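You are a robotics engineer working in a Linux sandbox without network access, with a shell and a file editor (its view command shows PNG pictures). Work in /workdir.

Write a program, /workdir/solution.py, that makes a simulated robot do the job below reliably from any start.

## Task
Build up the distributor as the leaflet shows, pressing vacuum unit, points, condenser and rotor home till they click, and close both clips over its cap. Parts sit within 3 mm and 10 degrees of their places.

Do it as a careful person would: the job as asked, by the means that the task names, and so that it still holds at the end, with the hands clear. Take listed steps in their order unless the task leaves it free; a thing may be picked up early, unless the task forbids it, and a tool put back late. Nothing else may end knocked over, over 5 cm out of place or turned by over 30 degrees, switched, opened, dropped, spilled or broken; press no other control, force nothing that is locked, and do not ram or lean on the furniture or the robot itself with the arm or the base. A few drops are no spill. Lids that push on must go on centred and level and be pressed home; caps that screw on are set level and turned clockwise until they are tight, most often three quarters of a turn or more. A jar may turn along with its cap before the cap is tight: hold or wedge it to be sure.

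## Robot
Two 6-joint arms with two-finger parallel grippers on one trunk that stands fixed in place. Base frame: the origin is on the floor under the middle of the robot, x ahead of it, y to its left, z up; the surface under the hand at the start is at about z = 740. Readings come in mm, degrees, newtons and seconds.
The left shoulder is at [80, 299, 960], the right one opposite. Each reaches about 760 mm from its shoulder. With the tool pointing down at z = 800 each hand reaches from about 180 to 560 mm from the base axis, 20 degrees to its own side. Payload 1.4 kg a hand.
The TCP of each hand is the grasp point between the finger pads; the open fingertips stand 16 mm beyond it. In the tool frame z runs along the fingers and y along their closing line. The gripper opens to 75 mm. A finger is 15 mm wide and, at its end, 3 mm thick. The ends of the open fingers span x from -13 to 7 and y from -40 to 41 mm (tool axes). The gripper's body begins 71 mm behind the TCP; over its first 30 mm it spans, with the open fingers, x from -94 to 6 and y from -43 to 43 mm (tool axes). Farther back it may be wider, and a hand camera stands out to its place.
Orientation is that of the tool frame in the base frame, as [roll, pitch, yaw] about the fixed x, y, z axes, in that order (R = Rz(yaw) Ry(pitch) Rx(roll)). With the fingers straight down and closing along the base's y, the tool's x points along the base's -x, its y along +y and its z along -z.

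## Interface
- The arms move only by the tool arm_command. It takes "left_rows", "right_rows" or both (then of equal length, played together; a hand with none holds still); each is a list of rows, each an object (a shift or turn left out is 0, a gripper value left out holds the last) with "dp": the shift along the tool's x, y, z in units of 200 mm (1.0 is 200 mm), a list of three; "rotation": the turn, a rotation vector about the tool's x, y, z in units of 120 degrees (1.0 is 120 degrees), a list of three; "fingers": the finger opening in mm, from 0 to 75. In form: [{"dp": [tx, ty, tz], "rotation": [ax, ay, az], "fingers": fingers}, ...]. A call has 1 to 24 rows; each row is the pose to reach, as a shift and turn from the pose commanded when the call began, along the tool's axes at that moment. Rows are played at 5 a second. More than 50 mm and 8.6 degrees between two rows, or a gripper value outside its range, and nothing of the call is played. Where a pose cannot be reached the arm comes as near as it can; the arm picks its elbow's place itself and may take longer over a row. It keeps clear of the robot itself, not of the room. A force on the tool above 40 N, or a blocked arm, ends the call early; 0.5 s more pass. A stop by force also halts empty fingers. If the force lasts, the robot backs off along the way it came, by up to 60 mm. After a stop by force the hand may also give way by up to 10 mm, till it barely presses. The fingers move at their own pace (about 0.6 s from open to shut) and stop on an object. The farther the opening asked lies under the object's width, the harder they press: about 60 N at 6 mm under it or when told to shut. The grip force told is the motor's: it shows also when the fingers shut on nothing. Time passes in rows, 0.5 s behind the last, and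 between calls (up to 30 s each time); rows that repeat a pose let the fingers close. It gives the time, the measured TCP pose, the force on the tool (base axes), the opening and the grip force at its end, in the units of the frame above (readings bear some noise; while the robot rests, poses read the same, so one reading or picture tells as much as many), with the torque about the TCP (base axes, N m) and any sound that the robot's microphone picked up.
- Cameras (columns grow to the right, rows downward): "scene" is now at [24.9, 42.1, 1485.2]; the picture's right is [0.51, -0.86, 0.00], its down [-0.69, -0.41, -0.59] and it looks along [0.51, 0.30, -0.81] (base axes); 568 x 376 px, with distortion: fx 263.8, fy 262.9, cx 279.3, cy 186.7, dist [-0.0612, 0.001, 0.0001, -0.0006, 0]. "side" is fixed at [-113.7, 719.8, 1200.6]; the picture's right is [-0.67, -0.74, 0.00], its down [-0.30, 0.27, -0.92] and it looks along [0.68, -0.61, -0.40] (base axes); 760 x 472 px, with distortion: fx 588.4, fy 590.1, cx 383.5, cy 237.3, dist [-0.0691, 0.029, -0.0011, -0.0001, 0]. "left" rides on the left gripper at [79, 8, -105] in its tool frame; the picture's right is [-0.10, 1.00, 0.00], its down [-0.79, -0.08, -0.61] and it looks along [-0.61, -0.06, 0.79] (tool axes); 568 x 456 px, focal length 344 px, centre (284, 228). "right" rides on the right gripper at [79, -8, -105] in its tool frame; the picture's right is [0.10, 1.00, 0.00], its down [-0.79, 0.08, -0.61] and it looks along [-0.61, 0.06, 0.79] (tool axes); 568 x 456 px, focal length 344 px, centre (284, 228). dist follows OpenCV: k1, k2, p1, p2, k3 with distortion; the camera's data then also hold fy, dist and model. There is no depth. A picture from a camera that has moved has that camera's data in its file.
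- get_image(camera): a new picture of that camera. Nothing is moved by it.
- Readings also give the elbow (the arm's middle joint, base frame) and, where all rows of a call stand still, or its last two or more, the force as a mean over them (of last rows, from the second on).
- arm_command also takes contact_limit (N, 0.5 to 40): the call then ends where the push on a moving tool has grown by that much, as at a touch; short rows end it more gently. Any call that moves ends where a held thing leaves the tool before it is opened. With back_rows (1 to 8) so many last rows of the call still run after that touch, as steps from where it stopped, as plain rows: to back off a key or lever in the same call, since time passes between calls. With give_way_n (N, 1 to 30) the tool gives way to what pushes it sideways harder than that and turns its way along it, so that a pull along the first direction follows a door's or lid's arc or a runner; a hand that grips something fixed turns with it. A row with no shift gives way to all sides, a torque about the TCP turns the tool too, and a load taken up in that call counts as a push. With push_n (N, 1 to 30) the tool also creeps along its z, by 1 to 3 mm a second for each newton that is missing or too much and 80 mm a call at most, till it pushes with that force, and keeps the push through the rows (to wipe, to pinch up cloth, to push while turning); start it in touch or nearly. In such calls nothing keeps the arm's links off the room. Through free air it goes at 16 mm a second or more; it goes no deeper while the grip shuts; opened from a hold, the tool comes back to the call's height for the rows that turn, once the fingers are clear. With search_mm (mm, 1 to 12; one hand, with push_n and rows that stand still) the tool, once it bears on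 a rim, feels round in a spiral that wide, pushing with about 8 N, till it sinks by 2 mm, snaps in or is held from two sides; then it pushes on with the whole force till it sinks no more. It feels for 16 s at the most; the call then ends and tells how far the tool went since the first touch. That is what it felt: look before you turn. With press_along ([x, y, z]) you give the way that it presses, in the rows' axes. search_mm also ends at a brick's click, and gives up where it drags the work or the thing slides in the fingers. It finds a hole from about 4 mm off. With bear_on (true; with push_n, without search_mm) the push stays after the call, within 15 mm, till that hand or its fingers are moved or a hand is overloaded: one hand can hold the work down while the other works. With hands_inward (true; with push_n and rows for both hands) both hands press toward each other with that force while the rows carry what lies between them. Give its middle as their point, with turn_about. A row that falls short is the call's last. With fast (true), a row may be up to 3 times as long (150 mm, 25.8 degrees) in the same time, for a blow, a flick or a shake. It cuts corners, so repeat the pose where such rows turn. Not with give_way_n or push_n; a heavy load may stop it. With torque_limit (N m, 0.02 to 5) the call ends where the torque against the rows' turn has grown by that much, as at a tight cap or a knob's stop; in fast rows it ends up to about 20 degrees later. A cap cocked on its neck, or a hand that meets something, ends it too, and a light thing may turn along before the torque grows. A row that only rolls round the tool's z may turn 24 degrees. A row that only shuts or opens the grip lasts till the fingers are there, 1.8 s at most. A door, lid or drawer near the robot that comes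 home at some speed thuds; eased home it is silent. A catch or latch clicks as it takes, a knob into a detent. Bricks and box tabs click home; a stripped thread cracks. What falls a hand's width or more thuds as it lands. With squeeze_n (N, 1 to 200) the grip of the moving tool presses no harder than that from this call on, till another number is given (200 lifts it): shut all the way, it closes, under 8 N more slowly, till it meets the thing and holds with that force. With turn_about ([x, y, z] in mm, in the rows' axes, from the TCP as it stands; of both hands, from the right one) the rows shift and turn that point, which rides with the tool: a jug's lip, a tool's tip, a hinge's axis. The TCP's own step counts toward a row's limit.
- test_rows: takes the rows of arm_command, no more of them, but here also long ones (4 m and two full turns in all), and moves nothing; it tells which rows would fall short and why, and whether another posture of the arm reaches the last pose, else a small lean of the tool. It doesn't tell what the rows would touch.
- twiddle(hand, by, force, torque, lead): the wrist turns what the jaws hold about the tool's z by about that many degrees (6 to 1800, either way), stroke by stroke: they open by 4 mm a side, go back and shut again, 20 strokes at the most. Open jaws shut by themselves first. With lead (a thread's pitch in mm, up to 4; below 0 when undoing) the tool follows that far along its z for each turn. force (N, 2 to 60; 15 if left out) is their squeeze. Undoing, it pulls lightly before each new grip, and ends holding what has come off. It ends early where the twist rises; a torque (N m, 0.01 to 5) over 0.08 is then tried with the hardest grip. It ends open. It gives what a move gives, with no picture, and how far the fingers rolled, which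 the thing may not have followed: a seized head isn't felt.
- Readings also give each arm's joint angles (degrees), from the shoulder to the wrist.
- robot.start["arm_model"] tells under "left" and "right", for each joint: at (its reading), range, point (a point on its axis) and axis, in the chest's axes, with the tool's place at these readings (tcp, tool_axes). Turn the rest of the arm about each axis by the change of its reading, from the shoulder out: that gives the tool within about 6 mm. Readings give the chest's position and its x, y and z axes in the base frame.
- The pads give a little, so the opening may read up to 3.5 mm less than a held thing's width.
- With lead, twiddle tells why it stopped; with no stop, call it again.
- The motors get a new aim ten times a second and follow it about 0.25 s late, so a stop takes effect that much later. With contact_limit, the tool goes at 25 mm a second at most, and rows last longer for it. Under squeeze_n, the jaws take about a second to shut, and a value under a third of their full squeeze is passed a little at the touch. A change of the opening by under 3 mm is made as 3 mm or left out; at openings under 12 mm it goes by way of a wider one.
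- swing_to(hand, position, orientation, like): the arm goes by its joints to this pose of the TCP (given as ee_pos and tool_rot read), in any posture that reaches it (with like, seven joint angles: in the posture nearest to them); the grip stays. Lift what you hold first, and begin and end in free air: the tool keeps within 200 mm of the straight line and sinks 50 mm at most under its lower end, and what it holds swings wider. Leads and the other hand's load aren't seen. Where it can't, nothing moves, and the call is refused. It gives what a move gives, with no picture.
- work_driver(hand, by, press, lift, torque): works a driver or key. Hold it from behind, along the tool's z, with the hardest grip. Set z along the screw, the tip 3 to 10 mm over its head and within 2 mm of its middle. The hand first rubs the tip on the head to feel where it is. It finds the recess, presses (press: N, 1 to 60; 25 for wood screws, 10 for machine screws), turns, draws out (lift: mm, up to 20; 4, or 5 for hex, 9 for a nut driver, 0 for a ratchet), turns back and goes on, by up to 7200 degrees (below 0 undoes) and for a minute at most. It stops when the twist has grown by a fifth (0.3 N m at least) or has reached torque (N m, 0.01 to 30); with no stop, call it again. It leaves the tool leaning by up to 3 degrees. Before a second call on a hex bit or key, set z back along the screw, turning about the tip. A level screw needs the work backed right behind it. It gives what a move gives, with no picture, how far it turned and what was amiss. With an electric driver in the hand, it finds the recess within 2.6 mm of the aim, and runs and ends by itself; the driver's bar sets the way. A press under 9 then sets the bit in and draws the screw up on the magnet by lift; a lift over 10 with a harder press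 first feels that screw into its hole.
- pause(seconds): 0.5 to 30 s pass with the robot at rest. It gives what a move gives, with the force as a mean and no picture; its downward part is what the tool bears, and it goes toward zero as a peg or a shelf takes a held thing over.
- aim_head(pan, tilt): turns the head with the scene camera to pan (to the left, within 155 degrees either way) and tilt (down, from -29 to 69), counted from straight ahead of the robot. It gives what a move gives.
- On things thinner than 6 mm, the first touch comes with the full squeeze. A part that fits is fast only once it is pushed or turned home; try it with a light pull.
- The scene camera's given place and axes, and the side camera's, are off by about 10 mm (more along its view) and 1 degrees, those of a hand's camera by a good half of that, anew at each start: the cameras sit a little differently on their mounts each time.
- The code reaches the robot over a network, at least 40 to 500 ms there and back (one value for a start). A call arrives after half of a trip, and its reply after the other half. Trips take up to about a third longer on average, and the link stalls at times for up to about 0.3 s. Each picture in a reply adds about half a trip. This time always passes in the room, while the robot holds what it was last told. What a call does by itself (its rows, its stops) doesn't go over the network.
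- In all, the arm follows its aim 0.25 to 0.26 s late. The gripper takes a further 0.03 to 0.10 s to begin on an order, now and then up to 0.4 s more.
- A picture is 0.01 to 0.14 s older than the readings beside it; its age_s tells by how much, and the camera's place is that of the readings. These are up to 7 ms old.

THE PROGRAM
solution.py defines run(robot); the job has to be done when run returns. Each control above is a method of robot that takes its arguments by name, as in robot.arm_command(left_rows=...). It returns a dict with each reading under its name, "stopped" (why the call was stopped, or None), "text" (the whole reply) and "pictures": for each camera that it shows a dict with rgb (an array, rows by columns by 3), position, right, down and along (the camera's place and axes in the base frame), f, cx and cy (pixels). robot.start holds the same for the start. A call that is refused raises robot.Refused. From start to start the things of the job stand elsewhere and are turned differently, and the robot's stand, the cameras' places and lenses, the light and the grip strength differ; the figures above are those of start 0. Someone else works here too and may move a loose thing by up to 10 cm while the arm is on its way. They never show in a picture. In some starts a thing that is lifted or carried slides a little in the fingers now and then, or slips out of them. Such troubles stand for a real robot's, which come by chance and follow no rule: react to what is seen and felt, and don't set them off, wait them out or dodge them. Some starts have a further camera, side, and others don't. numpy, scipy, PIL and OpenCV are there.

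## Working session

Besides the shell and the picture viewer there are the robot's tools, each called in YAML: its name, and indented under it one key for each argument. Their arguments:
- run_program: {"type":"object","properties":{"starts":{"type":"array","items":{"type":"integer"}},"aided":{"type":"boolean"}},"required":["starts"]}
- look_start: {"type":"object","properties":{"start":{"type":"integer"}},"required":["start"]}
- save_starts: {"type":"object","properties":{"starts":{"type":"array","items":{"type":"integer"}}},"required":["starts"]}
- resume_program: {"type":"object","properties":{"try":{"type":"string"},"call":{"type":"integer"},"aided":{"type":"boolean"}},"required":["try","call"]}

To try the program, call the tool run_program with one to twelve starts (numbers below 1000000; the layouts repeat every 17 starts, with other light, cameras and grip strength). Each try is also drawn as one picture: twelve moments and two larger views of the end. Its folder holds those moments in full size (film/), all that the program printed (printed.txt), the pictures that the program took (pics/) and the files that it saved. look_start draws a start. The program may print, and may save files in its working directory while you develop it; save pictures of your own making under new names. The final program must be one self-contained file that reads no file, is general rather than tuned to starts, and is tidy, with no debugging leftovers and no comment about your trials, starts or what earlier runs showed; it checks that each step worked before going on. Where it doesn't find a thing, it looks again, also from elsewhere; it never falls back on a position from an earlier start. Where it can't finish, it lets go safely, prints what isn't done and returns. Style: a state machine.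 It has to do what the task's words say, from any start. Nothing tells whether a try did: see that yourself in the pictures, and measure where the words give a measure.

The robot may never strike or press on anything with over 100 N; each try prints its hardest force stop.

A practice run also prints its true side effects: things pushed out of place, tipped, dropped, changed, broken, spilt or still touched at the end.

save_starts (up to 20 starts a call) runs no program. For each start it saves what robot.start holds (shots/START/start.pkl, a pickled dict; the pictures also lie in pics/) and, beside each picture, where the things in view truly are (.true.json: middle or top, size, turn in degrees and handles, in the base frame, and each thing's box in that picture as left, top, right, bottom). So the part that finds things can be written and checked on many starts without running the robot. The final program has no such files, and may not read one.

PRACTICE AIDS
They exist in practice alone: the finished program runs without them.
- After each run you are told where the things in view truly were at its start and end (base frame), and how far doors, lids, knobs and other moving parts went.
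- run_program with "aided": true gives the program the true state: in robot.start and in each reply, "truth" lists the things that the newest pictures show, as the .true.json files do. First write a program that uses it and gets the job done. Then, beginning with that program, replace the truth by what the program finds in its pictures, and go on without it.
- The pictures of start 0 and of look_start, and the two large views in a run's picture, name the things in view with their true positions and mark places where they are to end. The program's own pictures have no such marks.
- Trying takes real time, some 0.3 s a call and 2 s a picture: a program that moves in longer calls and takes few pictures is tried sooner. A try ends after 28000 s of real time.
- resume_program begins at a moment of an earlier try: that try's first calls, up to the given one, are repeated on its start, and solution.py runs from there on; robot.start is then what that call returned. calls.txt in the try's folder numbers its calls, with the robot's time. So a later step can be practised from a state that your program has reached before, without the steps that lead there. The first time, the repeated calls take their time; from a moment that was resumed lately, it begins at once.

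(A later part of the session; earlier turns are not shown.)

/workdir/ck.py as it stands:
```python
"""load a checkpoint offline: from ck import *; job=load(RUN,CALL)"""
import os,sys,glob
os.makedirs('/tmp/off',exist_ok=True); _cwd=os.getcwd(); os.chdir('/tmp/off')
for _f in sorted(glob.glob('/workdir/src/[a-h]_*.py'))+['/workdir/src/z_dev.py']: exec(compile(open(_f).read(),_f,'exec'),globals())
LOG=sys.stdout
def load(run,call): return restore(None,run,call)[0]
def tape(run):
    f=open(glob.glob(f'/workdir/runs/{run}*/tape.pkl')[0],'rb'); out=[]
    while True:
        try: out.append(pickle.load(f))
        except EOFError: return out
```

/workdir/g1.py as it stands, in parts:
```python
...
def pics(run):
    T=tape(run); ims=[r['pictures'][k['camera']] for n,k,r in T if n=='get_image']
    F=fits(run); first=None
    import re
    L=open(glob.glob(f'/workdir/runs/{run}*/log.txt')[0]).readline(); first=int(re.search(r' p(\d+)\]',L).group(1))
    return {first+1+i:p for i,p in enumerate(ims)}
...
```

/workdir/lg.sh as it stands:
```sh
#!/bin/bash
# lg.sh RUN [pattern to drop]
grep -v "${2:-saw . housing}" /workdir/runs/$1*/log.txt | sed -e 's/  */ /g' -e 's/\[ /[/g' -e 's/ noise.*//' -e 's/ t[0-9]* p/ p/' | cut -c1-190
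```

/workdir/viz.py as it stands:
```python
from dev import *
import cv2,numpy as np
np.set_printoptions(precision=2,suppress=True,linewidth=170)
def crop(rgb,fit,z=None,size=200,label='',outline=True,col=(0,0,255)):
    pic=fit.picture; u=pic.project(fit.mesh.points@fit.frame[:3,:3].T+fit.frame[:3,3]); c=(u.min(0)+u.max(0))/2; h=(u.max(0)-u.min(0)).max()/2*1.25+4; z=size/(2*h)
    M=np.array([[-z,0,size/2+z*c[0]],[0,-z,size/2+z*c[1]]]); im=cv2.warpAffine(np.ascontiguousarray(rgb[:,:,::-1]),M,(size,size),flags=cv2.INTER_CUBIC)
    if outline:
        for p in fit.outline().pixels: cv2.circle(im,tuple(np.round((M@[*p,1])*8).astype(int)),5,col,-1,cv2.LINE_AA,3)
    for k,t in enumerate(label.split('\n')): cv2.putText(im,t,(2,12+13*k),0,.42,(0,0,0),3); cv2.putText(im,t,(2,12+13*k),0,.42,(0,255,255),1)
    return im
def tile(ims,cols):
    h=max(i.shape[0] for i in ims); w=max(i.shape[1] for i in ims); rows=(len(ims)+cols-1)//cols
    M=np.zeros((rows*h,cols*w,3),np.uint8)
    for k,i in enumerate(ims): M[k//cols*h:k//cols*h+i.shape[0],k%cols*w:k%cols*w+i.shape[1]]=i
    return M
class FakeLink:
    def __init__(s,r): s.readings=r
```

resume_program:
  try: "033_start4"
  call: 427

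```text
start 4: the program ran to its end; ended at 1023 s after 41 calls; force stops 0; side effects: none; picture: runs/034_start4/film.png
truly, at the start (base frame, mm): breaker plate middle [256.0, 61.0, 749.0], turned 56.0 degrees; distributor shaft middle [355.0, -79.0, 762.0], turned 32.0 degrees; advance weight middle [384.0, -300.0, 744.0], turned 70.0 degrees; advance weight middle [406.0, -226.0, 744.0], turned -147.0 degrees; distributor cap middle [649.0, -316.0, 790.0], turned 119.0 degrees; vacuum unit middle [395.0, 190.0, 763.0], turned -72.0 degrees; breaker points middle [419.0, 285.0, 747.0], turned 0.0 degrees; condenser middle [521.0, 125.0, 748.0], turned 48.0 degrees; rotor middle [343.0, 54.0, 749.0], turned -88.0 degrees; right spring clip middle [463.0, -56.0, 812.0], turned to 75.0 degrees (shut 0.0, open 75.0); left spring clip middle [463.0, 107.0, 812.0], turned to 75.0 degrees (shut 0.0, open 75.0); distributor leaflet middle [682.0, 48.0, 873.0], turned -85.0 degrees
truly, at the end (base frame, mm): distributor cap middle [463.0, 26.0, 868.0], turned 91.0 degrees; vacuum unit middle [401.0, 25.0, 794.0], turned -90.0 degrees; right spring clip middle [463.0, -31.0, 832.0], turned to 0.0 degrees (shut 0.0, open 75.0); left spring clip middle [463.0, 82.0, 832.0], turned to 0.0 degrees (shut 0.0, open 75.0); distributor leaflet middle [682.0, 48.0, 873.0], turned -85.0 degrees; jerky middle [358.0, 580.0, 750.0], turned 0.0 degrees; smoked cheese middle [513.0, 580.0, 751.0], turned 0.0 degrees; green gift box left front ear middle [310.0, 754.0, 741.0], turned to -0.0 degrees (shut 90.0, open 0.0); green gift box inner wall middle [423.0, 694.0, 741.0], turned to -0.0 degrees (shut 90.0, open 0.0); green gift box wall top middle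 [423.0, 723.0, 741.0], turned to -0.0 degrees (shut 90.0, open 0.0)
truly, parts that move: right spring clip turns from 0 (shut) to 75 (open) degrees: 75 at the start, 0 to 75 on the way, 0 at the end; left spring clip turns from 0 (shut) to 75 (open) degrees: 75 at the start, -0 to 75 on the way, 0 at the end; green gift box left front ear turns from 90 (shut) to 0 (open) degrees: -0 at the start, -0 to -0 on the way, -0 at the end; green gift box inner wall turns from 90 (shut) to 0 (open) degrees: -0 at the start, -0 to -0 on the way, -0 at the end; green gift box wall top turns from 90 (shut) to 0 (open) degrees: -0 at the start, -0 to -0 on the way, -0 at the end
step 10 calls 468 pics 128 cpu 1
```

```bash
cd /workdir; ./lg.sh 034 'held'; python3 - <<'P'
from g1 import *
P=pics('034'); ims=[]
for k,p in P.items():
    im=np.ascontiguousarray(p['rgb'][::-1,::-1,::-1][130:400,134:434]); cv2.putText(im,f'p{k}',(2,14),0,.5,(0,255,255),1); ims.append(im)
cv2.imwrite('v/a.png',tile(ims,5))
P
```

```text
[427 p111] STATE choose 
[427 p111] STATE close_clips 
[432 p112] saw l housing 0.47 0.44 0.79 at [465.65 26.49 782.01] miss [-1.4 -0. -2.37 0.37 0.12 -0.06]
[433 p112] glide [1.3 0.2 1.2] lag [0.2 -0.9 0.7 -0.8 0.2 0.5]
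[437 p114] arc [0.04 5.98 -1.37] [2. 2.6 -0.4]
[439 p115] push 5 [-0.68 4.19 -1. ] [1.05 6.98 -0.08]
[441 p116] push 10 [-0.81 2.84 -0.59] [-0.6 11.2 -1.38]
[443 p117] push 15 [-1.44 1.48 -0.21] [-1.23 17.08 -0.36]
[445 p118] TEXT None click [] []
[445 p118] push 20 [-1.91 -1.32 0.53] [0.25 19.63 -1.38]
[448 p119] glide [-1.9 0.3 -3.8] lag [-0.4 0.8 -0.8 0.6 -0.9 -0.7]
[449 p120] STATE close_clips 
[453 p121] saw r housing 0.49 0.61 0.78 at [465.65 26.48 782.01] miss [0.74 1.21 -2.1 -0.24 0.01 -0.09]
[454 p121] glide [-0.1 -0.7 0.3] lag [0.4 0.5 0.3 -0.5 0.7 0.5]
[458 p123] arc [-0.91 -4.89 -2.61] [-1.3 -2.6 0.6]
[460 p124] push 5 [-0.73 -2.88 -1.8 ] [-1.16 -6.38 -0.32]
[462 p125] push 10 [-1.04 -1.4 -1.06] [-1.65 -9.52 -1.99]
[464 p126] TEXT None click [] []
[464 p126] push 15 [-0.94 2.08 -0.16] [0.85 -12.73 -2.72]
[467 p127] glide [1.2 1.3 0.3] lag [-0.4 -1.1 0.5 -0.1 -0.7 -0.1]
```

View /workdir/v/a.png

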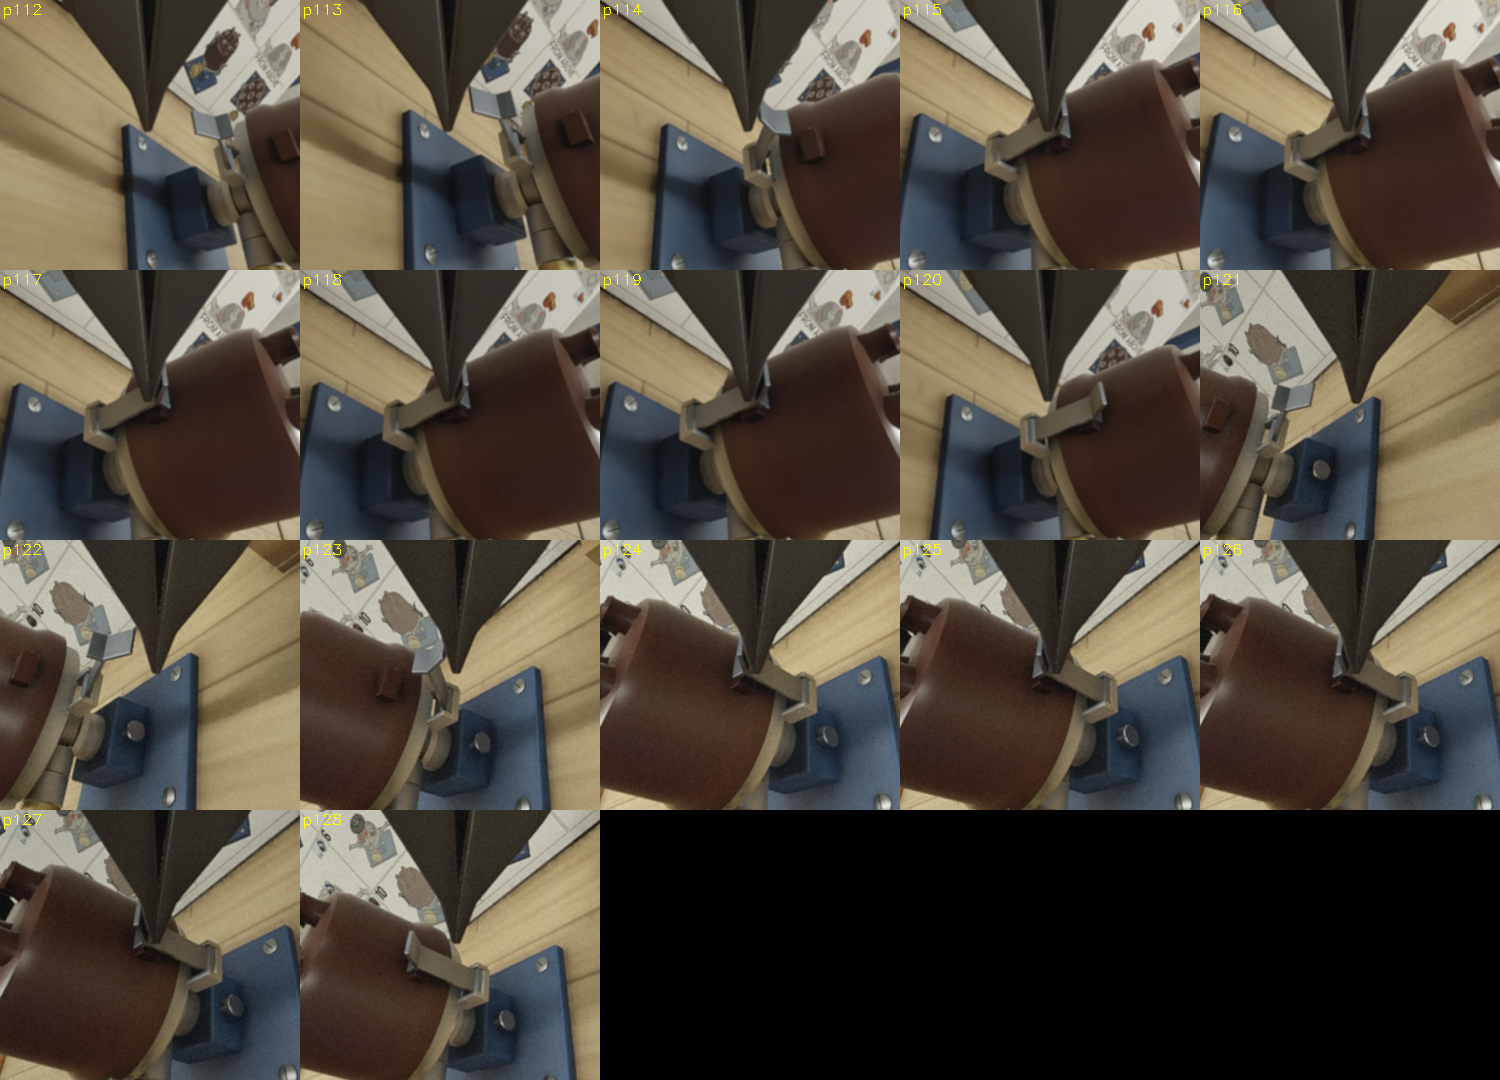

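```bash
cd /workdir; cp -r src /workdir/src_bak1; cat t16.py; cat dev.py | head -60
```

```text
from ck import *
from viz import crop,tile
job=load('015',117); arm=job.move.arm; W=job.world
T=tape('015'); print([k for k in T[-1][2] if not k.startswith(('left','right'))], T[-1][2].get('heard'))
pics=[r for n,k,r in T if n=='get_image']; ims=[]
for i in (0,1,3,16):
    r=pics[i]; job.link.readings=r if 'left_ee_pos' in r else job.link.readings
    d=r['pictures']['left']; pic=Picture(d); v=[v for v in W.views][-17+i]; v.picture=pic; v.hand=hand_mesh(44.4); v.noise=np.zeros(6)
    L=arm.load; g=inv(arm.mount)@L.frame; big=np.diag([5,5,5,5,5,5.])**2
    fv=Fit(pic,VACUUM.mesh,g,big,[(v.hand,inv(arm.mount))]).settle().settle((1.1,.8,.8))
    fh=Fit(pic,HOUSING.mesh,inv(v.camera)@job.housing.frame,big,[(v.hand,inv(arm.mount)),(VACUUM.mesh,fv.frame)]).settle().settle((1.1,.8,.8))
    tr=[t for t in (r['truth']['things'] if isinstance(r['truth'],dict) else r['truth']) if t['name']=='vacuum unit'][0]
    print(i,'free rel',carry(inv(fh.frame)@fv.frame,VACUUM.mesh.middle),'model housing',carry(inv(job.housing.frame)@v.camera@fv.frame,VACUUM.mesh.middle),'truth',np.array(tr['centre'])-[463,25,740],'depth',carry(fv.frame,VACUUM.mesh.middle),carry(g,VACUUM.mesh.middle),'hmiss',step_between(fh.guess,fh.frame),np.sqrt(np.diag(np.linalg.inv(fh.grip))))
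    if i==1: ims+=[crop(d['rgb'],fv,size=700),crop(d['rgb'],fh,size=700)]
print(tr)
cv2.imwrite('/workdir/v/a.png',tile(ims,2))
"""development helpers"""
import sys,pickle,glob,os
def load_src(*names):
    g={}
    for n in names: exec(compile(open(f'/workdir/src/{n}.py').read(),f'/workdir/src/{n}.py','exec'),g)
    return g
```

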